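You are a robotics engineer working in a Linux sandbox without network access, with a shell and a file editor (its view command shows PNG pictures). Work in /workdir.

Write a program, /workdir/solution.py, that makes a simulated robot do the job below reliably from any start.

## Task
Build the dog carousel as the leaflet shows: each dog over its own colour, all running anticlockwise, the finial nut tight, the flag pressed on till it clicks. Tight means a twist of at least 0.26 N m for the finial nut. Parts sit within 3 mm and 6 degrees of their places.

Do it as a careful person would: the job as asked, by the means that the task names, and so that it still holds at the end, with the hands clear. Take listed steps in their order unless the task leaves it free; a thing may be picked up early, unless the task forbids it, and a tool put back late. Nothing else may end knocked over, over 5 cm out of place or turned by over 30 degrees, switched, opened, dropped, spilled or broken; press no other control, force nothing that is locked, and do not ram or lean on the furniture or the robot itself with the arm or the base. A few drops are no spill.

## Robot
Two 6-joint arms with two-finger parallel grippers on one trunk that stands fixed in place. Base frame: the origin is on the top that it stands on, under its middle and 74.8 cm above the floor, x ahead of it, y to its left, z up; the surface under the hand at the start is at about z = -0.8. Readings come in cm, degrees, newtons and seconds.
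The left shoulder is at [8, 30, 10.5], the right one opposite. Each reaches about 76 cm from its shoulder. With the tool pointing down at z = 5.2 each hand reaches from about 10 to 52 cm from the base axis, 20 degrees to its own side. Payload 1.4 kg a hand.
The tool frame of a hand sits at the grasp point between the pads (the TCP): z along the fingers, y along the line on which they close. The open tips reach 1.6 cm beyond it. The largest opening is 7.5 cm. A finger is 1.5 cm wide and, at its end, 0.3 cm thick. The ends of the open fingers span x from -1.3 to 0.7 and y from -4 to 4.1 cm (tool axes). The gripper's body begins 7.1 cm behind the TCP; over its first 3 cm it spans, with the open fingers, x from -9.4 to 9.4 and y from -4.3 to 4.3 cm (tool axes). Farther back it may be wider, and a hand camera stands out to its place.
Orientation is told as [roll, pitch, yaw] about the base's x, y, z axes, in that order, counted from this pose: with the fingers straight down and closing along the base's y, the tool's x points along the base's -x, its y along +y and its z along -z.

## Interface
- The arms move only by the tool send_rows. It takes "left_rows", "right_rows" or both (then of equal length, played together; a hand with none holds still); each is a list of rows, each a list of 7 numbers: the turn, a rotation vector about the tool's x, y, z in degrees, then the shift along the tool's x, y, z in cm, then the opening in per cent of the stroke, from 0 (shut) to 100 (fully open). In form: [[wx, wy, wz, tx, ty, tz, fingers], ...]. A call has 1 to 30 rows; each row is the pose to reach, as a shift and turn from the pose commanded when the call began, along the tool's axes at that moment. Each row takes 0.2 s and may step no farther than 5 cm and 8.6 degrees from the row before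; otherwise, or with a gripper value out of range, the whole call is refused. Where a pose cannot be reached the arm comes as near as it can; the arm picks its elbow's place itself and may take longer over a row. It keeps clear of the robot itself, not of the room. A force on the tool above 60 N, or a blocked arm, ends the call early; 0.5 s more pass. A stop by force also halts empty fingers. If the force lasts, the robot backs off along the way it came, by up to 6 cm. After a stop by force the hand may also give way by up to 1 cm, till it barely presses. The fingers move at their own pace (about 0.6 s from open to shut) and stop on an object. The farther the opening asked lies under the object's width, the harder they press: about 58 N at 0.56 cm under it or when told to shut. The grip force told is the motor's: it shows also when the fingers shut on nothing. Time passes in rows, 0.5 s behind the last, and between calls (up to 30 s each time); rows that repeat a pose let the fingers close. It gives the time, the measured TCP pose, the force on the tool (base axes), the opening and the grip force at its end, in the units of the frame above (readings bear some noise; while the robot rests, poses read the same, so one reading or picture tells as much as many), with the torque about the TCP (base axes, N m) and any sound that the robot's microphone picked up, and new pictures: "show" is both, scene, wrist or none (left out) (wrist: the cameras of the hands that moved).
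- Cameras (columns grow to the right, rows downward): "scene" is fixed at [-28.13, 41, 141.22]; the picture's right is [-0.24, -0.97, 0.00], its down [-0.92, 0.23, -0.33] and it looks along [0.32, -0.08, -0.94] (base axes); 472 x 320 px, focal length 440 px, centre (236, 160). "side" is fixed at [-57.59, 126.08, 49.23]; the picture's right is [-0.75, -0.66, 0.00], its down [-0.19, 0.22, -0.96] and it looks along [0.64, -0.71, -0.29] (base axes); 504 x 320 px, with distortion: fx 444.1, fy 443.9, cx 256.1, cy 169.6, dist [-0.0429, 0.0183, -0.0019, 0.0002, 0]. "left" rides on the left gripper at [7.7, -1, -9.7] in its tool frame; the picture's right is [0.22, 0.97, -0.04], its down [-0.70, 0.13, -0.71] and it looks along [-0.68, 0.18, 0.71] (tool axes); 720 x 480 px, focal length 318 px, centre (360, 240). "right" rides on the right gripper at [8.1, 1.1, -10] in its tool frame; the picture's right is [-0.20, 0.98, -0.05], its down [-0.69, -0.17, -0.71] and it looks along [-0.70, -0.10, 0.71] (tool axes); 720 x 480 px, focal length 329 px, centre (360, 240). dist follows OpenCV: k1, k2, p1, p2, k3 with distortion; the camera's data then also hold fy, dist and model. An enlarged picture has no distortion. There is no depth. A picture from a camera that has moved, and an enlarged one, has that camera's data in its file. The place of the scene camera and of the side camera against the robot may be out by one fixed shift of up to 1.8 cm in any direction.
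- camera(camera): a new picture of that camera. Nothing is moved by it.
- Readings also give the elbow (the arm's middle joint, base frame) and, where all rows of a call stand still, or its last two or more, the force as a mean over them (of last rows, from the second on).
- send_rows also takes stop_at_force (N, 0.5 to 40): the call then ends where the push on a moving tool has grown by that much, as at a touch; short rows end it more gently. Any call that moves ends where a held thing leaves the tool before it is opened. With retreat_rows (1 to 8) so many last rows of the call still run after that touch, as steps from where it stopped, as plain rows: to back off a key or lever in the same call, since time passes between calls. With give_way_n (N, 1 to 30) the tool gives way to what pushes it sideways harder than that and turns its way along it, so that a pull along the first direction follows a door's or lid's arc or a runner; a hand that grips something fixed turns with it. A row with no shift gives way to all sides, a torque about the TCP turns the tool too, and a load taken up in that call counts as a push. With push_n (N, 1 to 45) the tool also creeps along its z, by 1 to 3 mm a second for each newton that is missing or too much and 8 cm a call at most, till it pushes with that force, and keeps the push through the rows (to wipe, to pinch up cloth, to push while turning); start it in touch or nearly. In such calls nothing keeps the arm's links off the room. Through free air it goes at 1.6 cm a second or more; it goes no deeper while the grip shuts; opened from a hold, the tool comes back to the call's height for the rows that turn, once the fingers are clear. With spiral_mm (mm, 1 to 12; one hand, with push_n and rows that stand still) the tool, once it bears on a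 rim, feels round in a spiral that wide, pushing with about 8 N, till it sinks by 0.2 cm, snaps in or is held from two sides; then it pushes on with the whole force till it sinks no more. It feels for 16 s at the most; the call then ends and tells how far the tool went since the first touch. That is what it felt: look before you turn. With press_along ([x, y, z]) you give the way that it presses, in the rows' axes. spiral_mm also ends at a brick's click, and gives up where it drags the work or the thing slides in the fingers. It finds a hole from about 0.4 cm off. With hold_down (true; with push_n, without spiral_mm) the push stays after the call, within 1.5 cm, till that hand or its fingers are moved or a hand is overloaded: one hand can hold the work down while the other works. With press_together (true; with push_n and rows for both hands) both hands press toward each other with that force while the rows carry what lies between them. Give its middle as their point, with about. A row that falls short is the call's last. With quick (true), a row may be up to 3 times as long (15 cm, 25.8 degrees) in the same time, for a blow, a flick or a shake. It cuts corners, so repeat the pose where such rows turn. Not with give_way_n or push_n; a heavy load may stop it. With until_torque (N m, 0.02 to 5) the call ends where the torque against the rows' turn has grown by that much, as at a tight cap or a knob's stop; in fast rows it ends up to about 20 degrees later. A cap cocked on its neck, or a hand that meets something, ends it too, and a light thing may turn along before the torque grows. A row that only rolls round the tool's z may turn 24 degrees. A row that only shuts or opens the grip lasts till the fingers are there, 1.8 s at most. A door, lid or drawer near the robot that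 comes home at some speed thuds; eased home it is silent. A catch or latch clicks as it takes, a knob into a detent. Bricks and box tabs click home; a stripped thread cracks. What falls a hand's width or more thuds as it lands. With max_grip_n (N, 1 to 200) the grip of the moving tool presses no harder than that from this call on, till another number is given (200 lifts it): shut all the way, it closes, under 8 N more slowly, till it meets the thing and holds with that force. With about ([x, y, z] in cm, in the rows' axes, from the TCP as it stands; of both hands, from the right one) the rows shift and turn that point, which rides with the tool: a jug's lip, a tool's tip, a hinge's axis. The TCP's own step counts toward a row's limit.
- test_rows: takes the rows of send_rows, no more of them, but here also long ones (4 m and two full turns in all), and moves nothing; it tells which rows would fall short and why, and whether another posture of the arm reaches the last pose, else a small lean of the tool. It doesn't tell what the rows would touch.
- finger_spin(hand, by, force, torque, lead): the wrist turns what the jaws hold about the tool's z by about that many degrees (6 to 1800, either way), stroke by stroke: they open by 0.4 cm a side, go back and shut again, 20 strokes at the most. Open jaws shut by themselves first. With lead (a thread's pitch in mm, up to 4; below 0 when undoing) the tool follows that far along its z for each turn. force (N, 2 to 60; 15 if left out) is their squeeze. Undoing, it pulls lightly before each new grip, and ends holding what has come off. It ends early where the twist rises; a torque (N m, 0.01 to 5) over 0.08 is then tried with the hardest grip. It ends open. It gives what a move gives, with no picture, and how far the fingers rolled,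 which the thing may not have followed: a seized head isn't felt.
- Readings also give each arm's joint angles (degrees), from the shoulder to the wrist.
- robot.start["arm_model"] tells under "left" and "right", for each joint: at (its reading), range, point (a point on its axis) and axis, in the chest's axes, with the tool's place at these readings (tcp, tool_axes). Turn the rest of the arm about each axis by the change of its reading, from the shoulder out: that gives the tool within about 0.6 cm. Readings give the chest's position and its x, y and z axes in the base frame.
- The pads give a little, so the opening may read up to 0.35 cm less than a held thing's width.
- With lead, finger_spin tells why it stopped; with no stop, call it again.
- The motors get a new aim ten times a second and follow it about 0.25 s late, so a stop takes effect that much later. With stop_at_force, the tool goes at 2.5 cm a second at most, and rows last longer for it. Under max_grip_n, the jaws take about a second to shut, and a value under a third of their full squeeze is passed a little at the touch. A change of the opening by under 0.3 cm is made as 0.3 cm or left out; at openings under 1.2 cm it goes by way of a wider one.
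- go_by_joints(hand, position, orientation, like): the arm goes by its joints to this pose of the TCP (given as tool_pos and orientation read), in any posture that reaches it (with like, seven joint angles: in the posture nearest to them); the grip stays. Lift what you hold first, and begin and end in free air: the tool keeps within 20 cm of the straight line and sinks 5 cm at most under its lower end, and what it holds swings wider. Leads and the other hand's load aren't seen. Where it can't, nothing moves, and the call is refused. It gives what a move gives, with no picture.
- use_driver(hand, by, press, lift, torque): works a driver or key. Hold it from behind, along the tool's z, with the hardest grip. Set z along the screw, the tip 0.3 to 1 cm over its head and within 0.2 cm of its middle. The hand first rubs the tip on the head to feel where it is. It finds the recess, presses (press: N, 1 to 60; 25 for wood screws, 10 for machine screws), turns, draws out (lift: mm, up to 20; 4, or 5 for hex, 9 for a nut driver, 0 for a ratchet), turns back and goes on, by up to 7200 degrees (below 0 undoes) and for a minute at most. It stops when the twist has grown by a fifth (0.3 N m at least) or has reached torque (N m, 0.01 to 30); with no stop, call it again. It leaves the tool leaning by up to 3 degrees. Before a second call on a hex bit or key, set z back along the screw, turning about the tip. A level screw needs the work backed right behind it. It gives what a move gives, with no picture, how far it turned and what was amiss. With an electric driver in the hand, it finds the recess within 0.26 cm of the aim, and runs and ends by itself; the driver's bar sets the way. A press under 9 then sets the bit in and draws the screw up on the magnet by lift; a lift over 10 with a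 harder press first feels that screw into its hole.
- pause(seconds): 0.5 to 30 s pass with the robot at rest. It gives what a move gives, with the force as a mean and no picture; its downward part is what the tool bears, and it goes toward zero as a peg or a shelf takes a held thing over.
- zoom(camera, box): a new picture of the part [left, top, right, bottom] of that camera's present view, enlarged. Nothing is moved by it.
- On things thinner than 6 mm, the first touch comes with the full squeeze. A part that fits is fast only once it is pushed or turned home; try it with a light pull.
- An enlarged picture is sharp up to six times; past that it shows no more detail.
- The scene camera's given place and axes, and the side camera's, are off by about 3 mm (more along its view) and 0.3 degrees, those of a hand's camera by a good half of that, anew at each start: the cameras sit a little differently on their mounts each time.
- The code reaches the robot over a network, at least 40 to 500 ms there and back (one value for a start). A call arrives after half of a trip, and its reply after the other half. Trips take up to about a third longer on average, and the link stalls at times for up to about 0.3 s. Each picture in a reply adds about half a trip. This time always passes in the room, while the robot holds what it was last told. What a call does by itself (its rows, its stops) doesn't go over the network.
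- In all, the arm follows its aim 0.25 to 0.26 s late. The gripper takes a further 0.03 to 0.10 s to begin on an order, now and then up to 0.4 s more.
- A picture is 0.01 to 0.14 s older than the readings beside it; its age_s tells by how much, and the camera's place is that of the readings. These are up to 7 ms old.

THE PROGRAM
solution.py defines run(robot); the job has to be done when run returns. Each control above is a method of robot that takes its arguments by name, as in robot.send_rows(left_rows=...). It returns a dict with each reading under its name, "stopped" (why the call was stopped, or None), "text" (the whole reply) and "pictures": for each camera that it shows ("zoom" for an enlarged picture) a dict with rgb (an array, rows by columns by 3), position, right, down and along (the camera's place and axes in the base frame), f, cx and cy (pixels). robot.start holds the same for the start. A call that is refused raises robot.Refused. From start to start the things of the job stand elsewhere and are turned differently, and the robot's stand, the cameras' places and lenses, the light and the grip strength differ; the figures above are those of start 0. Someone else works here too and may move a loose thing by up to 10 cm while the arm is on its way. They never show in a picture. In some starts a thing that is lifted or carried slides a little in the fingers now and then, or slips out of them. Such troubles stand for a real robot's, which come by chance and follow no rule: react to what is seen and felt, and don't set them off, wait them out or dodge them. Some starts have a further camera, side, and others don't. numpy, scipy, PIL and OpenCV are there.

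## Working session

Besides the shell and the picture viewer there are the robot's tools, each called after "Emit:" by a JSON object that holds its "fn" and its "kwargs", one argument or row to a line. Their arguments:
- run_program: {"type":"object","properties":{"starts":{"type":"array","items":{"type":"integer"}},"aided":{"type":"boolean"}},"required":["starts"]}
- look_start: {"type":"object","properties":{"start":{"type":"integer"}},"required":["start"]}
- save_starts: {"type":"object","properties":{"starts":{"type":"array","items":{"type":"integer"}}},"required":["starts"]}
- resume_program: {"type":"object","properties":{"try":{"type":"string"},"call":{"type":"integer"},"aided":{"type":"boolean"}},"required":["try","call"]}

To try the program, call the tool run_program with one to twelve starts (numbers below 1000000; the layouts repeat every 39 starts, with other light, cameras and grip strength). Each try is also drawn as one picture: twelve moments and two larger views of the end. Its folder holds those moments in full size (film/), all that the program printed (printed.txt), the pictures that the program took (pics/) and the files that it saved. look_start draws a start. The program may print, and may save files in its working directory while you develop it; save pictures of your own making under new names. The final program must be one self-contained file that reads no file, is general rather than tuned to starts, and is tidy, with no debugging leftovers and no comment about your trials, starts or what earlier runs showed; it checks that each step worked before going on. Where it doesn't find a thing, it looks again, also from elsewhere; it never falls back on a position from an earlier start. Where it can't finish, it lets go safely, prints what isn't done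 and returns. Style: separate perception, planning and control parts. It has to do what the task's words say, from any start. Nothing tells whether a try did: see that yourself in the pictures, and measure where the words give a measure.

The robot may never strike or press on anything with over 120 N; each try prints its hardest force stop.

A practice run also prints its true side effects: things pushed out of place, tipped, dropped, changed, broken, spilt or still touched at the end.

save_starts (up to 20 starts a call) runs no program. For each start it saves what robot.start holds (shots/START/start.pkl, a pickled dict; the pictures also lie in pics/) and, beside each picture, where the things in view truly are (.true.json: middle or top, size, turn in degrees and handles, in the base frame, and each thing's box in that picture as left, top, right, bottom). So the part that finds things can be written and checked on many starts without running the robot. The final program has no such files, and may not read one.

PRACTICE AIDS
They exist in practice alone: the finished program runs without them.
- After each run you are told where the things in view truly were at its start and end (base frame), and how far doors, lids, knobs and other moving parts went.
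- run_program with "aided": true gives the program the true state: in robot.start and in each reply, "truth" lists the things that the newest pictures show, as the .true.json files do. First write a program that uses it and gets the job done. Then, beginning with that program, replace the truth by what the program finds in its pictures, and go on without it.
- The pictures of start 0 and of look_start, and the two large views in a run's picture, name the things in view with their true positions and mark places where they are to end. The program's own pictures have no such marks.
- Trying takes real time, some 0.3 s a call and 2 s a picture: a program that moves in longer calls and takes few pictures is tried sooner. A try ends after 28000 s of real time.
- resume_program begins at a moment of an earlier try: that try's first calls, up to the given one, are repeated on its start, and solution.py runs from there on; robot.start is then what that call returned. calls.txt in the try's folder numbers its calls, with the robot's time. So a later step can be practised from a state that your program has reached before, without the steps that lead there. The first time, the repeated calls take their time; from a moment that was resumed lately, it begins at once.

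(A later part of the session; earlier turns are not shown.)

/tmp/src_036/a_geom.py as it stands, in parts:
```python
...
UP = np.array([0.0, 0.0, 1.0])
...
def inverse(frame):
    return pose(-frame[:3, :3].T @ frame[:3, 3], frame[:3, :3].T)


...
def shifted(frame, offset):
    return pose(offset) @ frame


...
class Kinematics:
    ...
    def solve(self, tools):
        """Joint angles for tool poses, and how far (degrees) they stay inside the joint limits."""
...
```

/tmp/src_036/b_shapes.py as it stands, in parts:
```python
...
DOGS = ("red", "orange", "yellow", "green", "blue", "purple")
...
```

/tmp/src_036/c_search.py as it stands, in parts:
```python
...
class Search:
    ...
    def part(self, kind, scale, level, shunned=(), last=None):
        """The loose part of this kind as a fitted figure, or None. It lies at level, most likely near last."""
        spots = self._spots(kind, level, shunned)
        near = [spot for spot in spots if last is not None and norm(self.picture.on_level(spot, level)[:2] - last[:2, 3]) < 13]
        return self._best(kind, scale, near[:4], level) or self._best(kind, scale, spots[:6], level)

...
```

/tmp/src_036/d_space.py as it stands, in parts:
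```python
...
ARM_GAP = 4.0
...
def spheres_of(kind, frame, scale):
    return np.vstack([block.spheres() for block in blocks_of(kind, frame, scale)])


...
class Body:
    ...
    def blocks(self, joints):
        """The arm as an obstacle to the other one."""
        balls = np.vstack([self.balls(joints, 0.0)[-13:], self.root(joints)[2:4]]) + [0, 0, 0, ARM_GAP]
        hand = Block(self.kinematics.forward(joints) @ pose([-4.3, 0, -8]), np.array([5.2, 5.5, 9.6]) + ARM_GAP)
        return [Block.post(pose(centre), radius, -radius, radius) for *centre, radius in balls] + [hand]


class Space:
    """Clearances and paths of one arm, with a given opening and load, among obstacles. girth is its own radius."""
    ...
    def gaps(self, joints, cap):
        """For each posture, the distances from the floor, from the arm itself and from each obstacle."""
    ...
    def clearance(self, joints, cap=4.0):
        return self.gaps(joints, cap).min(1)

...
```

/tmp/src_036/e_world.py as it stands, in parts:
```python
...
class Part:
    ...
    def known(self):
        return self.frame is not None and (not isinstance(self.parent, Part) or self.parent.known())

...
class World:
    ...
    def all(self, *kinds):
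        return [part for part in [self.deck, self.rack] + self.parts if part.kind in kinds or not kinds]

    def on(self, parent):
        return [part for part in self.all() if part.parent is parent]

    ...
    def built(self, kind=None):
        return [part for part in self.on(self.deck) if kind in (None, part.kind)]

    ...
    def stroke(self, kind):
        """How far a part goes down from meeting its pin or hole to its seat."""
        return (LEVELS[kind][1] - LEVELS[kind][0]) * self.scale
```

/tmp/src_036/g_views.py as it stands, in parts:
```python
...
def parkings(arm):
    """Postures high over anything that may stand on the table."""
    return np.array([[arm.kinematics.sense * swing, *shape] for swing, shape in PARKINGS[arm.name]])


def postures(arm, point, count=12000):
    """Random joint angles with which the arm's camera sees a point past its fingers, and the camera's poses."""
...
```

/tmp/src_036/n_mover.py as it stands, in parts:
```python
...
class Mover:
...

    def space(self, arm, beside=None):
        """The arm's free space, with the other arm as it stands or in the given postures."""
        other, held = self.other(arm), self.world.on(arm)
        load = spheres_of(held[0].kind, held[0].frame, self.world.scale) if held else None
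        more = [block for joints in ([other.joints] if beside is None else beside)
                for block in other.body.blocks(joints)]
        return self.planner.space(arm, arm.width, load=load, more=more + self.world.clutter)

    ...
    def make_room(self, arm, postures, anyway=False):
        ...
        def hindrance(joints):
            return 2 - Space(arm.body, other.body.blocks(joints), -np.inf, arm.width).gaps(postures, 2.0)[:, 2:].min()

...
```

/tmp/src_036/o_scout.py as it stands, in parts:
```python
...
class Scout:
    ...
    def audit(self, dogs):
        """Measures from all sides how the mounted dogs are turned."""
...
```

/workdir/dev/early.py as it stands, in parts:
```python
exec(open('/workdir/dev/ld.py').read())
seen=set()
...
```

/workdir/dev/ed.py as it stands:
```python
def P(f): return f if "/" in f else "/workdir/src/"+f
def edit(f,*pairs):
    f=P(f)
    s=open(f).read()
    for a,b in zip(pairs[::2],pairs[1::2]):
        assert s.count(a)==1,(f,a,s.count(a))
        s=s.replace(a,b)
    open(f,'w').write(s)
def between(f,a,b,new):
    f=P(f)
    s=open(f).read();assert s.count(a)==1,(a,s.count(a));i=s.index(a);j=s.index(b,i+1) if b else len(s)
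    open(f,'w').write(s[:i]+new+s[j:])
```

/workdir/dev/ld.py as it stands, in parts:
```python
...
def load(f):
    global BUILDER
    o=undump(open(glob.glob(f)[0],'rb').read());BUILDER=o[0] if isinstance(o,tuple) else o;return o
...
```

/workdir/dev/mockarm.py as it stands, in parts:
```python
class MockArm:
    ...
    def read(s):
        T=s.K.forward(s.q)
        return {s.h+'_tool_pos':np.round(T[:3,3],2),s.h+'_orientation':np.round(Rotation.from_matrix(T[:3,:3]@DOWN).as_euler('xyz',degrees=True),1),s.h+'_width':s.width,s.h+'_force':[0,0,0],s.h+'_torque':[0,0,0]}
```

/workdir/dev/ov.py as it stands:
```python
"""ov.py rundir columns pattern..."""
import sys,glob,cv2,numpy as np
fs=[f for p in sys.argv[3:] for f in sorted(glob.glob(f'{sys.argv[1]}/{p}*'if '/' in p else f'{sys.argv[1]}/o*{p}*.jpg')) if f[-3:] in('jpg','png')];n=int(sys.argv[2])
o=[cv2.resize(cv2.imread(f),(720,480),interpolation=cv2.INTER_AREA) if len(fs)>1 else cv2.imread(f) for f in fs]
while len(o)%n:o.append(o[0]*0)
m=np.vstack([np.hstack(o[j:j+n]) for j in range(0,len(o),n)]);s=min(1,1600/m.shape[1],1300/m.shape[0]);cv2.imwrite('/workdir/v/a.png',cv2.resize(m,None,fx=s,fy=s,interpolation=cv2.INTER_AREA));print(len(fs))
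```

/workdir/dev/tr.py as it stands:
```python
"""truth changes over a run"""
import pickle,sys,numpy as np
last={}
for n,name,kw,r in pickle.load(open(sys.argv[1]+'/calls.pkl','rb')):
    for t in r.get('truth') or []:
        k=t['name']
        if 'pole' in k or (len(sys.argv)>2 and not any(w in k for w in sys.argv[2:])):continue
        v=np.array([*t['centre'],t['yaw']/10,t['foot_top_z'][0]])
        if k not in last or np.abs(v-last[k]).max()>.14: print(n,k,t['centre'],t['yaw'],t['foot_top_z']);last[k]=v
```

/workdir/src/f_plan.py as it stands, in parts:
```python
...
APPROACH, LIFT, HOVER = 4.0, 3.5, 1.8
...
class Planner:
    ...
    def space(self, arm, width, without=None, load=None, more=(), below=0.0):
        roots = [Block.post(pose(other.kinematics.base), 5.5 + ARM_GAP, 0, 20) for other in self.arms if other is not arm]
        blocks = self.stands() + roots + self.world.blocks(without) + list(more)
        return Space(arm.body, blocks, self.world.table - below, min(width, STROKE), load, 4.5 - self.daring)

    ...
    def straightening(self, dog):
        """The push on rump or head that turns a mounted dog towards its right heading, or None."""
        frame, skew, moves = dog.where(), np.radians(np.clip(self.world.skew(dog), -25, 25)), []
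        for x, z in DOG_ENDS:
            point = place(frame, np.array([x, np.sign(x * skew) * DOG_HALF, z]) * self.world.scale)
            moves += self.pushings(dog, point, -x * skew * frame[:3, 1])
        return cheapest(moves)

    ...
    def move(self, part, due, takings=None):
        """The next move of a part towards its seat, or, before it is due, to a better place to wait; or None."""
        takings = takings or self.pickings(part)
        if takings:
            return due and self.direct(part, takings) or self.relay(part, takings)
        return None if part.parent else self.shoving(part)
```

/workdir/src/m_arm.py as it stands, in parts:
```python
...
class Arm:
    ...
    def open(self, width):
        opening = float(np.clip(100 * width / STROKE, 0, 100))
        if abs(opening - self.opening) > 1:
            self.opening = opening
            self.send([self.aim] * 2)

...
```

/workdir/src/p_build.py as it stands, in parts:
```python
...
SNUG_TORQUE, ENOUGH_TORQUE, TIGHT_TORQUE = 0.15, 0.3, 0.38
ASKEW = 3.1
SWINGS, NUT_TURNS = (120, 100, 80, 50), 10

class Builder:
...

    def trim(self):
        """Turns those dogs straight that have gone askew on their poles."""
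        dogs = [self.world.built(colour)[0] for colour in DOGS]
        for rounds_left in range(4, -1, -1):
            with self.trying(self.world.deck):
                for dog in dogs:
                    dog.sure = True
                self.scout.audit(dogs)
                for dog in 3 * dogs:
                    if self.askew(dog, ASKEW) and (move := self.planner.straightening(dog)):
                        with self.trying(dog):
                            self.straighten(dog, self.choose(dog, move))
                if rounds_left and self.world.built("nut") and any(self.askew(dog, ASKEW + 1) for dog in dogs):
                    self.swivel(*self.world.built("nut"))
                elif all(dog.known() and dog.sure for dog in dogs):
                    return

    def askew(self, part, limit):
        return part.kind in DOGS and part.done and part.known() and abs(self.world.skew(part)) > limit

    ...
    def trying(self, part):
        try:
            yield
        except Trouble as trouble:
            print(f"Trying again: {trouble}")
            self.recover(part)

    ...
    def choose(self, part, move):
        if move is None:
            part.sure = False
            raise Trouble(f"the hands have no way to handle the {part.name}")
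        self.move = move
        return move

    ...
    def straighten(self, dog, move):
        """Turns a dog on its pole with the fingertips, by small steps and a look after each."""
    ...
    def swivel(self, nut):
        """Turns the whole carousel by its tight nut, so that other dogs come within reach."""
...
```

```bash
cd /workdir && dev/lg runs/036_start29 "TROUBLE|>|LOSE" 200; echo; dev/lg runs/036_start33 "plan|TROUBLE|>|LOSE|out " 220 | awk '$1>=765 && $1<=822'; dev/mvs runs/036_start33 770 796
```

```text
94 !! LOSE roof check 
138 > send_rows left hand out of reach, approached as far as the arm can: row 2 (row 2: the arm would meet the robot's body; short by .8 cm and .0 degrees)
139 !! TROUBLE the left arm was stopped
144 > send_rows left hand out of reach, approached as far as the arm can: row 1 (row 1: the arm would meet the robot's body; short by .5 cm and .0 degrees)
145 !! TROUBLE the left arm was stopped
151 > send_rows left hand out of reach, approached as far as the arm can: row 1 (row 1: the arm would meet the robot's body; short by .3 cm and .0 degrees)
152 !! TROUBLE the left arm was stopped
158 > send_rows left hand out of reach, approached as far as the arm can: row 1 (row 1: the arm would meet the robot's body; short by .9 cm and .0 degrees)
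159 !! TROUBLE the left arm was stopped
234 > send_rows heard: thud
1466 > send_rows stopped in row 12 (left hand): the torque grew by the amount asked; the commanded pose is now the measured one
1619 > send_rows heard: snap

769 plan orange [8.75 17.4 .4]y-145 left w1.1 lean4 q[92. -23. 147. 54. 87. -53.] drop3.9 c6.5 
779 > send_rows left hand out of reach, approached as far as the arm can: row 1 (row 1: the arm would meet the robot's body; short by .3 cm and .0 degrees)
780 !! TROUBLE the left arm was stopped
780 out [1.57 . 3.13] [.14 1.5]
781 plan orange [8.62 17.2 .4]y-145 left w1.1 lean10 q[86. -27. 148. 53. 82. -58.] drop3.3 c7.1 
786 > send_rows left hand out of reach, approached as far as the arm can: row 3 (row 3: the arm would meet the robot's body; short by .6 cm and .0 degrees)
787 !! TROUBLE the left arm was stopped
787 out [-. . 1.] [.75 1.5]
788 plan orange [8.59 17.32 .4]y-145 left w1.1 lean10 q[86. -27. 148. 53. 82. -58.] drop3.3 c9.2 
793 > send_rows left hand out of reach, approached as far as the arm can: row 3 (row 3: the arm would meet the robot's body; short by .5 cm and .0 degrees)
794 !! TROUBLE the left arm was stopped
794 out [. . 1.5] [.58 1.5]
795 plan orange [8.63 17.33 .4]y-145 left w4.5 lean2 q[74. -15. 140. 56. 90. 19.] drop0.0 c4.1 RELAY [13.11 6.95 .4]y-67
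819 plan orange [13.12 6.94 .4]y-67 left w1.1 lean16 q[74. -6. 135. 35. 92. 7.] drop2.0 c2.3 
819 out [.34 .14 .34] [1.17 1.5]
770 r 19 at [30.24 -29.34 34.03] trail [-.02 -.15 .55] err F [-.1 .1 -2.9] w 1.6
771 l 2 at [38.52 17.92 15.57] trail [-.07 .08 -.] err F [.6 1. .1] w 2.79
773 l 36 at [8.58 17.2 11.1] trail [-.23 -.13 -.05] err F [1.2 -.2 1.3] w 2.79
776 l 4 at [8.24 17.07 6.99] trail [.09 -.05 -.15] e[-.03 .01 .06] F [3.5 -1.9 2.9] w 2.79
777 l 4 at [8.18 16.96 4.43] trail [-.02 -.01 -.1] e[-. -.03 .02] F [. -1.1 3.2] w 2.79
780 l 2 at [8.2 16.93 3.98] trail [-.02 -.02 -.02] e[.02 .07 .89] F [.1 .5 -.4] w 2.79
781 l 4 at [9.8 16.95 7.1] trail [-.06 -.11 .33] err F [-2.4 1.2 -4.] w 2.79
782 l 4 at [8.7 17.15 10.75] trail [-.13 .05 .4] err F [-.3 -.5 -2.] w 2.79
785 l 4 at [8.68 17.4 6.93] trail [-.06 -.04 -.2] e[.03 .06 .08] F [.3 -2.6 2.8] w 2.79
787 l 4 at [8.5 17.38 5.01] trail [-.05 -.01 -.01] e[.09 .21 .66] F [.7 -.1 -.5] w 2.79
788 l 2 at [8.49 17.36 5.94] trail [.02 -.05 .37] err F [.6 -.6 -2.] w 2.79
789 l 5 at [8.62 17.33 10.73] trail [-.06 .01 .39] err F [-2.2 -.9 -3.] w 2.79
792 l 4 at [8.67 17.38 6.9] trail [-.06 -.01 -.3] e[-.02 .05 .01] F [.8 .3 2.2] w 2.79
794 l 3 at [8.53 17.41 4.81] trail [-.01 -.01 -.01] e[.07 .25 .42] F [.2 1.3 -1.1] w 2.79
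795 l 2 at [8.57 17.35 6.26] trail [-.03 -.01 .35] err F [.5 -.4 -2.3] w 2.79
796 l 2 at [8.95 16.6 6.42] trail [-.41 .74 .18] err F [2.2 -1.1 -2.3] w 6.28
```

```bash
cd /workdir && export OMP_NUM_THREADS=1; dev/lg runs/036_start31 "plan|TROUBLE|>|LOSE|audit" 150 | grep -v "plan pole"; python dev/tr.py runs/036_start31 deck | head -30; dev/lg runs/036_start34 "plan (nut|flag|roof)|TROUBLE|>|LOSE" 150;  python dev/tr.py runs/036_start34 deck | head -20
```

```text
69 !! LOSE deck check 
132 plan foot [4.25 13.35 .4]y0 right w4.6 lean26 q[77. 35. 92. 52. 64. 93.] drop4.8 c2.5 
181 > send_rows heard: thud
184 plan column [26.77 20.85 .4]y0 right w3.2 lean40 q[74. 40. 71. 38. 116. 37.] drop3.4 c1.7 
566 plan blue [25.41 -14.95 .4]y-177 left w1.1 lean28 q[73. 51. 56. 66. 118. 68.] drop2.6 c2.9 
624 plan green [21.5 -4.14 .4]y-137 left w1.1 lean10 q[66. 28. 93. 63. 100. 103.] drop0.0 c0.9 RELAY [25.56 -2.02 .4]y76
651 plan green [25.64 -2.05 .4]y77 right w1.1 lean28 q[51. 3. 127. 24. 78. -22.] drop2.6 c2.7 
723 plan yellow [19.4 5.68 .4]y-154 left w1.1 lean10 q[61. 8. 120. 52. 101. 80.] drop0.0 c0.8 RELAY [19.56 5.48 .4]y76
750 plan yellow [19.67 5.62 .4]y76 right w1.1 lean16 q[69. 19. 105. 40. 87. -7.] drop2.0 c2.3 
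808 plan orange [18.2 -11.47 .4]y-108 left w1.1 lean28 q[71. 27. 97. 33. 74. -40.] drop2.6 c2.6 
857 plan red [14.85 -26.21 .4]y-77 right w4.6 lean32 q[15. 9. 133. 70. 89. 2.] drop0.0 c4.2 RELAY [15.14 -4.71 .6]y-104t8.0
885 plan red [15.16 -4.71 .4]y-104 right w1.1 lean16 q[70. -4. 132. 36. 88. -6.] drop2.0 c2.2 
950 plan purple [7.86 -7.64 .4]y-58 right w1.1 lean28 q[77. -23. 147. 35. 70. -42.] drop2.6 c3.9 
1018 audit red -.0 orange .8 yellow .1 green -.0 blue .6 purple -9.6
1018 plan purple [40.07 2.92 3.91]y-173t3.5 left w0.0 lean50 q[45. 2. 130. -1. 101. 3.] drop0.0 c0.0 PUSH [.04 -.31 -.]
1052 plan ceiling [47.24 19.14 .4]y0 left w2.8 lean34 q[17. 16. 112. 17. 91. -5.] drop0.7 c1.0 
1066 !! TROUBLE the left arm cannot go there
1066 plan ceiling [47.42 19.23 3.55]y-0t0.4 left w2.8 lean34 q[17. 16. 112. 17. 91. -5.] drop0.7 c1.5 
1066 !! TROUBLE the left arm cannot go there
1066 plan ceiling [47.42 19.23 3.55]y-0t0.4 left w2.8 lean34 q[17. 16. 112. 17. 91. -5.] drop0.7 c1.7 
1066 !! TROUBLE the left arm cannot go there
1066 plan ceiling [47.42 19.23 3.55]y-0t0.4 left w2.8 lean34 q[17. 16. 112. 17. 91. -5.] drop0.7 c3.2 
1066 !! TROUBLE the left arm cannot go there
1066 plan ceiling [47.42 19.23 3.55]y-0t0.4 left w2.8 lean34 q[17. 16. 112. 17. 91. -5.] drop0.7 c3.4 
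1066 !! TROUBLE the left arm cannot go there
1066 plan ceiling [47.42 19.23 3.55]y-0t0.4 left w2.8 lean34 q[17. 16. 112. 17. 91. -5.] drop0.0 c0.0 RELAY [22.6 2.64 .4]y-44
1077 plan ceiling [22.77 2.43 .4]y-44 right w2.8 lean28 q[63. 5. 123. 24. 90. 1.] drop0.7 c0.5 
1144 plan roof [38.13 -17.02 .4]y0 right w2.4 lean34 q[22. -4. 130. 20. 93. 6.] drop0.0 c0.6 
1207 plan nut [22.66 -9.65 .4]y0 right w2.6 lean34 q[64. -4. 135. 41. 123. 77.] drop0.0 c2.3 
1261 plan nut [41.64 -2.33 17.89]y16 right w2.6 lean34 q[31. 23. 64. 67. 66. -39.] drop0.0 c0.7 
1730 audit red -.4 orange 2.3 yellow .0 green -2.8 blue 1.0 purple -.2
1730 plan flag [32.65 32.49 1.17]y-121t90.0 left w1.5 lean28 q[-10. -11. 141. 28. 72. -44.] drop0.0 c2.2 
1783 plan flag [42.42 -2.61 18.99]y-31t0.7 right w0.6 lean40 q[41. 14. 73. 55. 107. 22.] drop0.0 c1.0 
1816 > send_rows heard: snap
1841 audit red -.7 orange 2.2 yellow .0 green -3.0 blue .9 purple -.1
1 carousel deck [35.8, -0.1, 8.7] -105.0 [-0.3, 17.7]
45 carousel deck [41.1, -2.9, 8.7] -105.0 [-0.3, 17.7]
557 carousel deck [41.3, -2.9, 8.7] -104.0 [-0.3, 17.7]
1246 carousel deck [41.2, -3.1, 8.7] -104.0 [-0.3, 17.7]
1315 carousel deck [41.3, -3.3, 8.7] -105.0 [-0.3, 17.7]
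1352 carousel deck [41.5, -3.4, 8.7] -106.0 [-0.3, 17.7]
1450 carousel deck [41.7, -3.5, 8.7] -106.0 [-0.3, 17.7]
1559 carousel deck [41.7, -3.7, 8.7] -106.0 [-0.3, 17.7]
1603 carousel deck [41.9, -3.1, 8.7] -107.0 [-0.3, 17.7]
1611 carousel deck [41.7, -3.0, 8.7] -107.0 [-0.3, 17.7]
1613 carousel deck [42.0, -2.9, 8.7] -111.0 [-0.3, 17.7]
1625 carousel deck [42.4, -3.2, 8.7] -164.0 [-0.3, 17.7]
1635 carousel deck [42.4, -3.4, 8.7] -166.0 [-0.3, 17.7]
1636 carousel deck [42.4, -3.4, 8.7] 132.0 [-0.3, 17.7]
1644 carousel deck [42.4, -3.5, 8.7] 130.0 [-0.3, 17.7]
1675 carousel deck [42.4, -3.5, 8.7] 128.0 [-0.3, 17.7]
1678 carousel deck [42.3, -3.3, 8.7] 126.0 [-0.3, 17.7]
1681 carousel deck [42.3, -3.4, 8.7] 124.0 [-0.3, 17.7]
1684 carousel deck [42.3, -3.3, 8.7] 122.0 [-0.3, 17.7]
1698 carousel deck [42.2, -3.4, 8.7] 120.0 [-0.3, 17.7]
1702 carousel deck [42.2, -3.5, 8.7] 118.0 [-0.3, 17.7]
67 !! LOSE deck check 
205 > send_rows heard: thud
1050 plan roof [46.33 17.66 .4]y0 left w2.5 lean28 q[17. 16. 107. 28. 92. 3.] drop0.0 c0.2 
1118 plan nut [26.08 32.05 .4]y0 left w2.7 lean22 q[-15. -10. 138. 56. 69. -105.] drop0.0 c2.0 
1167 plan nut [39.7 33.38 18.55]y44 left w2.7 lean28 q[-1. 1. 88. 68. 109. 41.] drop0.0 c0.8 
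1417 plan flag [15.45 23.19 1.21]y-175t90.0 left w1.5 lean23 q[51. -. 139. 63. 92. -35.] drop0.0 c4.4 RELAY [26.51 11.77 1.21]y-173t90.0
1453 plan flag [26.83 11.79 1.21]y-170t90.0 right w1.5 lean10 q[65. 49. 60. 63. 83. -32.] drop0.0 c0.8 
1505 !! TROUBLE the flag is not seen over its place
1509 plan flag [30.68 -30.59 33.02]y77t50.2 right w1.5 lean10 q[65. 49. 58. 64. 82. -32.] drop0.0 c2.5 
1539 plan flag [39.54 33.05 19.86]y161t0.8 left w0.6 lean29 q[-7. -3. 86. 67. 86. -9.] drop0.0 c0.5 
1573 > send_rows heard: snap
1 carousel deck [36.7, 35.5, 8.7] -106.0 [-0.7, 18.1]
52 carousel deck [39.1, 33.7, 8.7] -106.0 [-0.7, 18.1]
1154 carousel deck [38.9, 33.6, 8.7] -106.0 [-0.7, 18.2]
1365 carousel deck [38.9, 33.4, 8.7] -106.0 [-0.7, 18.1]
1375 carousel deck [38.8, 33.3, 8.7] -108.0 [-0.7, 18.1]
1376 carousel deck [38.9, 33.3, 8.7] 178.0 [-0.7, 18.1]
1391 carousel deck [38.7, 33.3, 8.7] 176.0 [-0.7, 18.1]
```

```bash
cd /workdir && export OMP_NUM_THREADS=1; cat > /tmp/a.py <<'E'
exec(open('/workdir/dev/ld.py').read())
B=load('runs/036_start31/k1066_ceiling.pk');W=B.world;part=W.all('ceiling')[0];part.failures=[]
m=B.planner.move(part,True,[replace(B.move,hold=part.frame,cost=0.)]);arm=m.arm
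tool=m.target@inverse(part.frame);T=shifted(tool,(W.stroke('ceiling')+HOVER)*UP)
q,mar=arm.kinematics.solve([T]);print(q,mar,B.arms[1].joints)
S=B.mover.space(arm);print(S.clearance(q[0]),S.gaps(q,2.0), ARM_GAP)
S0=B.mover.space(arm,[]);print(S0.gaps(q,2.0))
for p in parkings(B.arms[1]): print(p, B.mover.space(B.arms[1]).clearance(p,1.0), B.mover.space(arm,[p]).gaps(q,2.0))
E
python /tmp/a.py; sed -n 113,221p src/d_space.py; sed -n 1,30p src/g_views.py
```

```text
[[43.74 33.56 40.59 71.97 90.3  -6.5 ]] [16.03] [  9.    -4.83 118.76  36.39  62.7  -14.56]
[-2.23] [[ 2.    2.    2.    2.    2.    2.    2.    2.    2.    2.    2.    2.    2.    2.    2.    2.    2.    2.    2.    2.    2.    2.    2.    2.    2.    2.    2.    2.    2.    2.    2.    2.    2.    2.    2.    2.
   2.    2.    2.    2.    2.    2.    2.    2.    2.    2.    2.    2.    2.    2.    2.    2.    2.    2.    2.    2.    2.    2.    2.    2.    2.    2.    2.    2.    2.    2.    2.    2.    2.    2.    2.    2.
   2.    2.   -2.23  2.    2.    2.    2.  ]] 4.0
[[2. 2. 2. 2. 2. 2. 2. 2. 2. 2. 2. 2. 2. 2. 2. 2. 2. 2. 2. 2. 2. 2. 2. 2. 2. 2. 2. 2. 2. 2. 2. 2. 2. 2. 2. 2. 2. 2. 2. 2. 2. 2. 2. 2. 2. 2. 2. 2. 2. 2. 2. 2. 2. 2. 2. 2. 2. 2. 2. 2. 2. 2. 2.]]
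[  0. -25.  85.  70.  90.   0.] [1.] [[2. 2. 2. 2. 2. 2. 2. 2. 2. 2. 2. 2. 2. 2. 2. 2. 2. 2. 2. 2. 2. 2. 2. 2. 2. 2. 2. 2. 2. 2. 2. 2. 2. 2. 2. 2. 2. 2. 2. 2. 2. 2. 2. 2. 2. 2. 2. 2. 2. 2. 2. 2. 2. 2. 2. 2. 2. 2. 2. 2. 2. 2. 2. 2. 2. 2. 2. 2. 2. 2. 2. 2.
  2. 2. 2. 2. 2. 2. 2.]]
[ 35. -25.  85.  70.  90.   0.] [1.] [[2.   2.   2.   2.   2.   2.   2.   2.   2.   2.   2.   2.   2.   2.   2.   2.   2.   2.   2.   2.   2.   2.   2.   2.   2.   2.   2.   2.   2.   2.   2.   2.   2.   2.   2.   2.   2.   2.   2.   2.   2.   2.   2.
  2.   2.   2.   2.   2.   2.   2.   2.   2.   2.   2.   2.   2.   2.   2.   2.   2.   2.   2.   2.   2.   2.   2.   2.   2.   2.   2.   2.   2.   2.   2.   1.36 2.   2.   2.   2.  ]]
[ 0. 20. 38. 80. 90.  0.] [1.] [[2. 2. 2. 2. 2. 2. 2. 2. 2. 2. 2. 2. 2. 2. 2. 2. 2. 2. 2. 2. 2. 2. 2. 2. 2. 2. 2. 2. 2. 2. 2. 2. 2. 2. 2. 2. 2. 2. 2. 2. 2. 2. 2. 2. 2. 2. 2. 2. 2. 2. 2. 2. 2. 2. 2. 2. 2. 2. 2. 2. 2. 2. 2. 2. 2. 2. 2. 2. 2. 2. 2. 2.
  2. 2. 2. 2. 2. 2. 2.]]
[55. 20. 38. 80. 90.  0.] [1.] [[ 2.    2.    2.    2.    2.    2.    2.    2.    2.    2.    2.    2.    2.    2.    2.    2.    2.    2.    2.    2.    2.    2.    2.    2.    2.    2.    2.    2.    2.    2.    2.    2.    2.    2.    2.    2.
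   2.    2.    2.    2.    2.    2.    2.    2.    2.    2.    2.    2.    2.    2.    2.    2.    2.    2.    2.    2.    2.    2.    2.    2.   -6.08  1.91 -0.19  2.    2.    2.    2.    2.    2.    2.    2.    2.
   2.    2.   -9.08  2.    2.    2.    2.  ]]
    eye = np.asarray(camera) + 0.8 * unit(camera)
    rows += [[*p, 0.55, 0] for p in np.linspace([-1.2, 0, -11.3], eye, 10)[:-1]] + [[*eye, 1.7, 0]]
    return np.array(rows, float)


class Body:
    """Spheres that cover one arm, grown a little with their distance from the tool point."""

    def __init__(self, kinematics, camera):
        self.kinematics = kinematics
        self.hand = hand_spheres(camera)
        growth = 0.03 * np.maximum(np.linalg.norm(self.hand[:, :3], axis=1) - 2.0, 0.0)
        self.hand[:, 3] += growth
        self.hand[:, 1] += growth * self.hand[:, 4]

    def spheres(self, joints, width, load=None):
        """Centres (poses x spheres x 3) and radii; load holds rows of x, y, z, radius in the tool."""
        tools, points = self.kinematics.chain(joints)
        local = self.hand[:, :4].copy()
        local[:, 1] += self.hand[:, 4] * width / 2
        if load is not None:
            local = np.vstack([local, load])
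        centres = [local[:, :3] @ tools[:, :3, :3].transpose(0, 2, 1) + tools[:, None, :3, 3]]
        shoulder, elbow, wrist, middle = points.transpose(1, 0, 2)
        motor = np.cross(unit(middle - wrist), unit(np.cross(UP, shoulder - self.kinematics.base)))
        links = [(middle + 5.5 * motor, 4.2), (wrist, 4.8), ((wrist + middle) / 2, 4.5), (elbow, 6.0)]
        links += [(elbow + s * (wrist - elbow), 4.0) for s in (0.2, 0.35, 0.5, 0.65, 0.8)]
        links += [(shoulder + s * (elbow - shoulder), 4.2) for s in (0.55, 0.7, 0.85)]
        centres.append(np.stack([c for c, _ in links], 1))
        return np.concatenate(centres, 1), np.concatenate([local[:, 3], [r for _, r in links]])

    def root(self, joints):
        """Rows of x, y, z and radius that cover the stand and the upper arm."""
        shoulder, elbow = self.kinematics.chain(joints)[1][0, :2]
        return np.insert([shoulder - 5 * UP, *np.linspace(shoulder, elbow, 7)], 3, [5.5, 5.5] + [4.2] * 6, axis=1)

    def balls(self, joints, width, margin=0.0):
        """The spheres of one posture as rows of x, y, z and radius."""
        (centres,), radii = self.spheres(joints, width)
        return np.column_stack([centres, radii + margin])

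    def blocks(self, joints):
        """The arm as an obstacle to the other one."""
        balls = np.vstack([self.balls(joints, 0.0)[-13:], self.root(joints)[2:4]]) + [0, 0, 0, ARM_GAP]
        hand = Block(self.kinematics.forward(joints) @ pose([-4.3, 0, -8]), np.array([5.2, 5.5, 9.6]) + ARM_GAP)
        return [Block.post(pose(centre), radius, -radius, radius) for *centre, radius in balls] + [hand]


class Space:
    """Clearances and paths of one arm, with a given opening and load, among obstacles. girth is its own radius."""

    def __init__(self, body, blocks, floor, width, load=None, girth=-np.inf):
        self.body, self.blocks, self.floor, self.width, self.load = body, blocks, floor, width, load
        self.kinematics, self.girth = body.kinematics, girth

    def gaps(self, joints, cap):
        """For each posture, the distances from the floor, from the arm itself and from each obstacle."""
        joints = np.atleast_2d(joints)
        centres, radii = self.body.spheres(joints, self.width, self.load)
        low, high = (centres - radii[:, None]).min(1), (centres + radii[:, None]).max(1)
        out = np.full((len(joints), len(self.blocks) + 2), cap)
        out[:, 0], out[:, 1] = low[:, 2] - self.floor, self._from_itself(joints, centres[:, :-12], radii[:-12])
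        for column, block in enumerate(self.blocks, 2):
            middle = block.frame[:3, 3]
            near = np.flatnonzero((np.maximum(low - middle, middle - high) - block.extent).max(1) < cap)
            if len(near):
                out[near, column] = (block.distance(centres[near]) - radii).min(1)
        return np.minimum(out, cap)

    def clearance(self, joints, cap=4.0):
        return self.gaps(joints, cap).min(1)

    def _from_itself(self, joints, centres, radii):
        """How well the hand keeps off the upper arm, and the wrist off the axis about which the arm swings."""
        points = self.kinematics.chain(joints)[1] - self.kinematics.base
        offset, along = centres - self.kinematics.base - points[:, :1], unit(points[:, 1:2] - points[:, :1])
        reach = np.clip((offset * along).sum(-1, keepdims=True), 0.0, self.kinematics.UPPER)
        ahead = (points[:, 3, :2] * unit(points[:, 0, :2])).sum(1)
        return np.minimum((np.linalg.norm(offset - reach * along, axis=-1) - radii).min(1), ahead) - self.girth

    def tool_clearance(self, tools, cap=4.0):
        """Clearance of tool poses; poses out of reach get a large negative value."""
        joints, margin = self.kinematics.solve(tools)
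        out = np.full(len(joints), -9.0)
        if (margin > 0).any():
            out[margin > 0] = self.clearance(joints[margin > 0], cap)
        return out

    def path(self, start, goal, wanted=2.0, tries=600):
        """Joint waypoints from start to goal, or None. Near its ends it may be as near to each thing as they are."""
        ends = np.array([start, goal])
        tight = self.gaps(ends, wanted + 0.15) - 0.15

        def free(a, b):
            steps = np.linspace(a, b, int(np.abs(b - a).max() / 1.5) + 2)
            away = np.abs(steps[:, None] - ends).max(-1, keepdims=True)
            need = np.minimum((tight + 0.12 * np.maximum(away - 3.0, 0.0)).min(1), wanted)
            return bool((self.gaps(steps, wanted + 0.1) >= need).all())

        if free(start, goal):
            return [start, goal]
        for lift in (10, 20, 35, 50):
            for first, second in ((1, 1), (0, 1), (1, 0)):
                route = [start, self._raised(start, lift * first), self._raised(goal, lift * second), goal]
                if all(free(a, b) for a, b in zip(route, route[1:])):
                    return self._shortened(route, free)
        route = self._grown(start, goal, free, tries)
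        return self._shortened(route, free) if route else None



# ======================================================================================
# Planning: from where to look
# ======================================================================================

FOLDED, STRETCHED = (-25, 85, 70, 90, 0), (20, 38, 80, 90, 0)
PARKINGS = {"left": [(112, FOLDED), (80, STRETCHED), (20, FOLDED), (-60, STRETCHED), (-20, STRETCHED), (-60, FOLDED)],
            "right": [(0, FOLDED), (35, FOLDED), (0, STRETCHED), (55, STRETCHED)]}


def parkings(arm):
    """Postures high over anything that may stand on the table."""
    return np.array([[arm.kinematics.sense * swing, *shape] for swing, shape in PARKINGS[arm.name]])


def postures(arm, point, count=12000):
    """Random joint angles with which the arm's camera sees a point past its fingers, and the camera's poses."""
    swing = arm.kinematics.sense * bearing(point - arm.kinematics.base)
    joints = np.random.default_rng(0).uniform([swing - 55, -45, 35, -20, 35, -108], [swing + 55, 65, 145, 85, 145, 108],
                                              (count, 6))
    joints = joints[arm.kinematics.margin(joints) > 3]
    cameras = arm.kinematics.chain(joints)[0] @ arm.lens
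    seen = in_view(arm, cameras, point[None], 0.75, 1.0)[:, 0] & (cameras[:, 2, 3] > point[2])
    return joints[seen], cameras[seen]


def in_view(arm, cameras, points, share=0.95, margin=0.2):
    """For poses of a hand camera and for points: whether they are in the picture and clear of the fingers."""
    hand = arm.spheres()[:-22]
```

```bash
cd /workdir && export OMP_NUM_THREADS=1; cat > /tmp/e.py <<'E'
exec(open('/workdir/dev/ed.py').read())
edit('n_mover.py','''    def space(self, arm, beside=None):
        """The arm's free space, with the other arm as it stands or in the given postures."""
        other, held = self.other(arm), self.world.on(arm)
        load = spheres_of(held[0].kind, held[0].frame, self.world.scale) if held else None
''','''    def load(self, arm):
        return next((spheres_of(part.kind, part.frame, self.world.scale) for part in self.world.on(arm)), None)

    def space(self, arm, beside=None):
        """The arm's free space, with the other arm as it stands or in the given postures."""
        other = self.other(arm)
''','load=load, more=more','load=self.load(arm), more=more',
'''            return 2 - Space(arm.body, other.body.blocks(joints), -np.inf, arm.width).gaps(postures, 2.0)[:, 2:].min()''',
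'''            space = Space(arm.body, other.body.blocks(joints), -np.inf, arm.width, self.load(arm))
            return 2 - space.gaps(postures, 2.0)[:, 2:].min()''')
E
python /tmp/e.py; dev/lg runs/036_start25 "audit|plan (orange|red)|TROUBLE|ADVANCE trim|inspect orange" 150 | tail -22; python dev/tr.py runs/036_start25 deck orange red| tail -22; cat src/o_scout.py | sed -n 105,151p
```

```text
666 plan orange [19.39 46.93 .4]y-68 left w1.1 lean2 q[-37. -15. 141. 52. 95. -110.] drop4.0 c3.9 
714 inspect orange .86 n132 g1 p2 d[.94 1.96 1.56 .12 -.04 -.] seat[1.48 -.]
714 plan red [12.85 44.59 .4]y-16 left w1.1 lean10 q[-68. -25. 146. 59. 103. 91.] drop2.6 c5.4 
818 == ADVANCE trim
837 inspect orange .90 n186 g3 p3 d[-.37 .86 -.49 -.01 -.02 .] seat[.97 .]
837 audit red -.2 orange 1.4 yellow .6 green -.6 blue -.5 purple .6
1396 == ADVANCE trim
1415 inspect orange .86 n192 g3 p3 d[-.25 .47 1.41 .01 .07 .01] seat[2.8 .]
1415 audit red -2.7 orange 2.6 yellow 2.4 green .0 blue -.0 purple .5
1502 == ADVANCE trim
1522 inspect orange .84 n214 g3 p3 d[.04 .15 .88 . . .01] seat[3.46 .]
1522 audit red -3.1 orange 3.2 yellow 2.4 green -.1 blue .2 purple .7
1522 plan orange [28.44 48.72 3.96]y-6t3.4 left w0.0 lean35 q[-8. 6. 125. 62. 125. -98.] drop0.0 c0.9 PUSH [.01 .08 -.]
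1528 inspect orange .86 n115 g1 p2 d[.94 .08 .51 -.03 -.05 .02] seat[3.76 .]
1534 inspect orange .90 n50 g1 p2 d[.09 .22 .41 -.01 -.01 .01] seat[4.17 .01]
1541 inspect orange .93 n30 g1 p2 d[-.18 .14 .19 -. -. .] seat[4.35 .01]
1545 inspect orange .91 n33 g1 p2 d[-.33 . .52 . -. -.] seat[4.86 .01]
1548 inspect orange .94 n32 g1 p2 d[-.14 -.16 -.06 -.01 -. .01] seat[4.79 .01]
1551 inspect orange .94 n32 g1 p2 d[-.17 -.23 -.23 -.02 . .01] seat[4.56 .02]
1555 inspect orange .84 n32 g1 p2 d[-.3 -.26 -1.57 -. . .01] seat[2.98 .03]
1559 inspect orange .88 n40 g1 p2 d[-.22 -.38 -4.44 . -. -.01] seat[-1.46 .03]
754 red card dog [24.0, 51.3, 9.6] -68.0 [8.1, 11.0]
755 red card dog [24.0, 51.3, 9.2] -68.0 [7.8, 10.6]
756 red card dog [24.0, 51.3, 8.9] -68.0 [7.4, 10.3]
757 red card dog [24.0, 51.3, 8.5] -68.0 [7.1, 9.9]
758 red card dog [24.1, 51.4, 8.2] -68.0 [6.8, 9.6]
759 red card dog [24.0, 51.3, 7.7] -68.0 [6.3, 9.2]
760 red card dog [24.0, 51.3, 7.5] -68.0 [6.1, 9.0]
763 red card dog [24.0, 51.3, 4.9] -68.0 [3.4, 6.3]
1037 orange card dog [28.6, 48.3, 4.8] -4.0 [3.3, 6.4]
1145 red card dog [24.0, 51.2, 4.8] -70.0 [3.3, 6.4]
1145 orange card dog [28.4, 48.2, 4.8] -5.0 [3.3, 6.4]
1239 carousel deck [28.8, 53.5, 9.0] -69.0 [-0.1, 18.2]
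1345 carousel deck [28.8, 53.3, 9.0] -69.0 [-0.1, 18.1]
1345 red card dog [24.0, 51.0, 4.8] -71.0 [3.3, 6.4]
1346 carousel deck [28.9, 53.5, 9.0] -67.0 [-0.1, 18.2]
1346 orange card dog [28.7, 48.2, 4.9] -4.0 [3.3, 6.4]
1347 red card dog [24.2, 51.1, 4.8] -70.0 [3.3, 6.4]
1389 orange card dog [28.5, 48.3, 4.8] -5.0 [3.3, 6.4]
1390 carousel deck [28.9, 53.6, 9.0] -69.0 [-0.1, 18.1]
1390 red card dog [24.1, 51.3, 4.8] -71.0 [3.3, 6.4]
1553 orange card dog [28.4, 48.3, 4.8] -8.0 [3.3, 6.4]
1556 orange card dog [28.4, 48.3, 4.8] -14.0 [3.3, 6.4]
        if not self.world.deck.known():
            self.seek(self.world.deck)
        pictures = [picture for dog in dogs for picture in self.views(dog, 1)]
        if not pictures:
            raise Trouble("the carousel cannot be looked at")
        self.eyes.orient(dogs, pictures)
        if self.eyes.locate(self.world.deck, pictures[-2:], 0.6) is None:
            raise Trouble("the carousel is not where it was")
        pictures = [picture for picture in pictures if self.eyes.register(picture, ARM_ERROR / 3)]
        for dog in dogs:
            near = sorted(pictures, key=lambda picture: unit(picture.frame[:3, 3] - dog.where()[:3, 3]) @ dog.where()[:3, 1])
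            if near and not self.eyes.inspect(dog, near[:3], [dog.where() @ spin(angle) for angle in (-14, 14)]):
                self.eyes.inspect(dog, near[:3], [dog.where() @ spin(angle) for angle in range(30, 340, 20)])
        self.eyes.gauge(dogs, pictures)

    def seek(self, part):
        """Looks for whatever is missing, in ever new pictures until this part and the deck are found."""
        world = self.world
        for search in self._searches(part):
            for _ in range(3):
                self.eyes.find(search)
                if self.confirm():
                    break
            if part.known() and world.deck.known():
                return
        missing = world.deck if not world.deck.known() else part.parent or part
        missing.mistaken = []
        raise Trouble(f"the {missing.name} is not to be found")

    def _searches(self, part):
        world, eyes = self.world, self.eyes
        for picture, hidden in self.overviews():
            things = [(thing, picture.project(thing.where()[:3, 3])[0]) for thing in world.on(None) if thing.known()]
            eyes.check(picture, [thing for thing, (x, y) in things
                                 if picture.shows(np.array([x, y])) and not hidden[int(y), int(x)]])
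            yield eyes.search(picture, hidden)
        low, high = world.area.min(0) - self.random.uniform(0, 14, 2), world.area.max(0) + 15
        spots = list(np.mgrid[low[0]:high[0]:20, low[1]:high[1]:20].reshape(2, -1).T)
        first = world.area.mean(0) if part.last is None else part.last[:2, 3]
        for spot in sorted([first] + spots, key=lambda spot: norm(spot - first)):
            marks = np.append(spot, world.table + 1) + [12 * heading(a) for a in range(0, 360, 30)]
            arm = self.mover.look(marks, self.eyes_on[part][-1:])
            if arm:
                self.eyes_on[part].append(arm.eye())
                picture = eyes.hand(arm, marks)
                picture.rest([])
                yield eyes.search(picture)
```

```bash
cd /workdir && export OMP_NUM_THREADS=1; dev/lg runs/036_start34 "." 170 | awk '$1>=1453 && $1<=1512' | grep -v "register\|_refit"; dev/lg runs/036_start62 "." 170 | awk '$1>=452 && $1<=480' | grep -v "register"
```

```text
1453 plan flag [26.83 11.79 1.21]y-170t90.0 right w1.5 lean10 q[65. 49. 60. 63. 83. -32.] drop0.0 c0.8 
1470 shut 1.46 50.8
1473 watcher (array([-48., -45., 122., 51., 66., 8.]), array([-22.66, -1.63, 3.39]))
1475 measure flag .72 n143 g1 p2 d[.29 .61 1.95 -.09 -.12 .] deck 0/0[.07 .19 -.13] pole 99/170 hand[-.18 .21 -.22]
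1483 measure flag .74 n141 g1 p2 d[-.81 1.7 .69 .11 .19 .31] deck 0/0[-.13 .11 .04] pole 75/182 hand[-.29 -.13 -.64]
1501 lower 15 calls, short .79 F[-1.5 -3.4 1.]
1504 measure flag .72 n133 g1 p2 d[-1.36 -.68 -.71 .01 -.09 .02] deck 0/0[.1 -.11 -.1] pole 31/137 hand[-.08 .04 -.27]
1504 find_in_hand flag .69 n137 g1 p2 d[.22 -1.99 -1.36 -.18 -.23 -.74] hand[.02 .1 -.18]
1504 measure flag .78 n112 g1 p2 d[-.22 .35 -.29 .06 .16 -.37] deck 0/0[.05 -.39 -.23] pole 46/117 hand[.01 .03 -.06]
1505 !! TROUBLE the flag is not seen over its place
1505 out [. . 5.] [-.18 1.5]
1506 == ADVANCE flag held
1509 inspect nut .69 n59 g1 p1 d[-.02 . . . .01 -.05] seat[-120.15 .02]
1509 plan flag [30.68 -30.59 33.02]y77t50.2 right w1.5 lean10 q[65. 49. 58. 64. 82. -32.] drop0.0 c2.5 
1512 watcher (array([-60., -40., 127., 66., 36., -10.]), array([-26.17, -3.11, 1.78]))
453 _refit deck .79 n1823 g1 p2 d[. . -. -.04 .05 .] hand[.07 -.1 .07]
453 inspect pole .81 n355 g1 p2 d[.3 -.15 -. -.02 -. -.05] seat[29.5 -.05]
453 == ADVANCE pole deck
453 == ADVANCE pole rack
453 plan pole [24.56 44.09 .91]y102 left w0.7 lean14 q[-58. -1. 117. 69. 78. 62.] drop0.0 c1.0 
453 out [. . 1.5] [.52 1.5]
459 _refit rack .62 n263 g1 p1 d[. . .19 .06 -.02 .] hand[-.02 .01 -.05]
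459 inspect pole .31 n105 g1 p1 d[-.15 -.08 -. -.01 -.01 -.01] hand[-.02 .01 -.04]
459 !! TROUBLE the pole is not where it was
459 == ADVANCE pole rack
463 _refit rack .83 n518 g1 p1 d[. . -.48 .1 -.05 .] hand[-.02 .01 .21]
463 inspect pole .85 n195 g1 p1 d[-.14 .02 -. -.01 -.01 .01] hand[.02 . .22]
463 plan pole [24.71 44.02 .92]y102 left w0.7 lean14 q[-60. -18. 131. 62. 76. 106.] drop0.0 c1.2 
467 _refit rack .46 n293 g1 p1 d[. . .36 -.02 .12 .] hand[.01 -.03 -.06]
467 inspect pole .28 n109 g1 p1 d[.11 -.14 . -.01 .01 -.01] hand[-.01 -.05 -.07]
467 !! TROUBLE the pole is not where it was
467 == ADVANCE pole rack
471 _refit rack .85 n579 g1 p1 d[. . .31 -.21 -.05 .] hand[.05 .01 .21]
471 inspect pole .91 n206 g1 p1 d[.02 .07 . -.03 .01 -.03] hand[.15 -.03 .21]
471 plan pole [24.45 44.08 .89]y103 left w0.7 lean22 q[-40. -23. 126. 53. 85. -9.] drop0.0 c1.2 
475 _refit rack .94 n108 g1 p1 d[. . -.34 .1 -.01 .] hand[-.02 . .09]
475 inspect pole .90 n60 g1 p1 d[-.19 .15 . .01 . -.06] hand[-.04 . .11]
478 _refit rack .95 n310 g1 p1 d[. . -.29 -. .08 .] hand[. -.02 .1]
478 inspect pole .91 n152 g1 p1 d[.15 .01 -. .01 .02 .01] hand[.03 -.02 .09]
```

```bash
cd /workdir && export OMP_NUM_THREADS=1; cat > /tmp/e.py <<'E'
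exec(open('/workdir/dev/ed.py').read())
between('p_build.py','    def trim(self):','    def askew(','''    def trim(self):
        """Turns those dogs straight that have gone askew on their poles, and gauges all of them again."""
        dogs = [self.world.built(colour)[0] for colour in DOGS]
        for limit in SKEW_LIMITS:
            with self.trying(self.world.deck):
                for dog in dogs:
                    dog.sure = True
                self.scout.audit(dogs)
                last_move = self.move
                for dog in 2 * dogs:
                    if self.askew(dog, limit) and (move := self.planner.straightening(dog)):
                        with self.trying(dog):
                            self.straighten(dog, self.choose(dog, move))
                if self.world.built("nut") and any(self.askew(dog, max(limit, 4.0)) for dog in dogs):
                    self.swivel(*self.world.built("nut"))
                elif self.move is last_move and all(dog.known() and dog.sure for dog in dogs):
                    return

''')
edit('p_build.py','ASKEW = 3.1\n','SKEW_LIMITS = (3.1, 3.4, 3.7, 4.0, 4.4, 4.8)  # round by round, from what angle on a dog is turned straight\n')
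E
python /tmp/e.py; sed -n 40,66p src/p_build.py; python dev/ov.py runs/036_start62 2 0459_ins 0467_ins; cp v/a.png v/b.png;  python dev/ov.py runs/036_start34 2 1483_mea; python -c "
import cv2,numpy as np
cv2.imwrite('v/a.png',np.vstack([cv2.imread('v/b.png'),cv2.imread('v/a.png')]))"
```

```text
        attempts = collections.Counter()
        while (due := self.planner.next_part()) and due.kind != end:
            early = (part for part in self.planner.endangered() if attempts[part] < 3)
            part = next(itertools.chain(filter(Part.holder, self.world.parts), early), due)
            attempts[part] += 1
            if attempts[part] > PATIENCE:
                raise Trouble(f"the {part.name} could not be mounted")
            with self.trying(part):
                self.advance(part, part is due)

    def trim(self):
        """Turns those dogs straight that have gone askew on their poles, and gauges all of them again."""
        dogs = [self.world.built(colour)[0] for colour in DOGS]
        for limit in SKEW_LIMITS:
            with self.trying(self.world.deck):
                for dog in dogs:
                    dog.sure = True
                self.scout.audit(dogs)
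                last_move = self.move
                for dog in 2 * dogs:
                    if self.askew(dog, limit) and (move := self.planner.straightening(dog)):
                        with self.trying(dog):
                            self.straighten(dog, self.choose(dog, move))
                if self.world.built("nut") and any(self.askew(dog, max(limit, 4.0)) for dog in dogs):
                    self.swivel(*self.world.built("nut"))
                elif self.move is last_move and all(dog.known() and dog.sure for dog in dogs):
                    return
2
2
```

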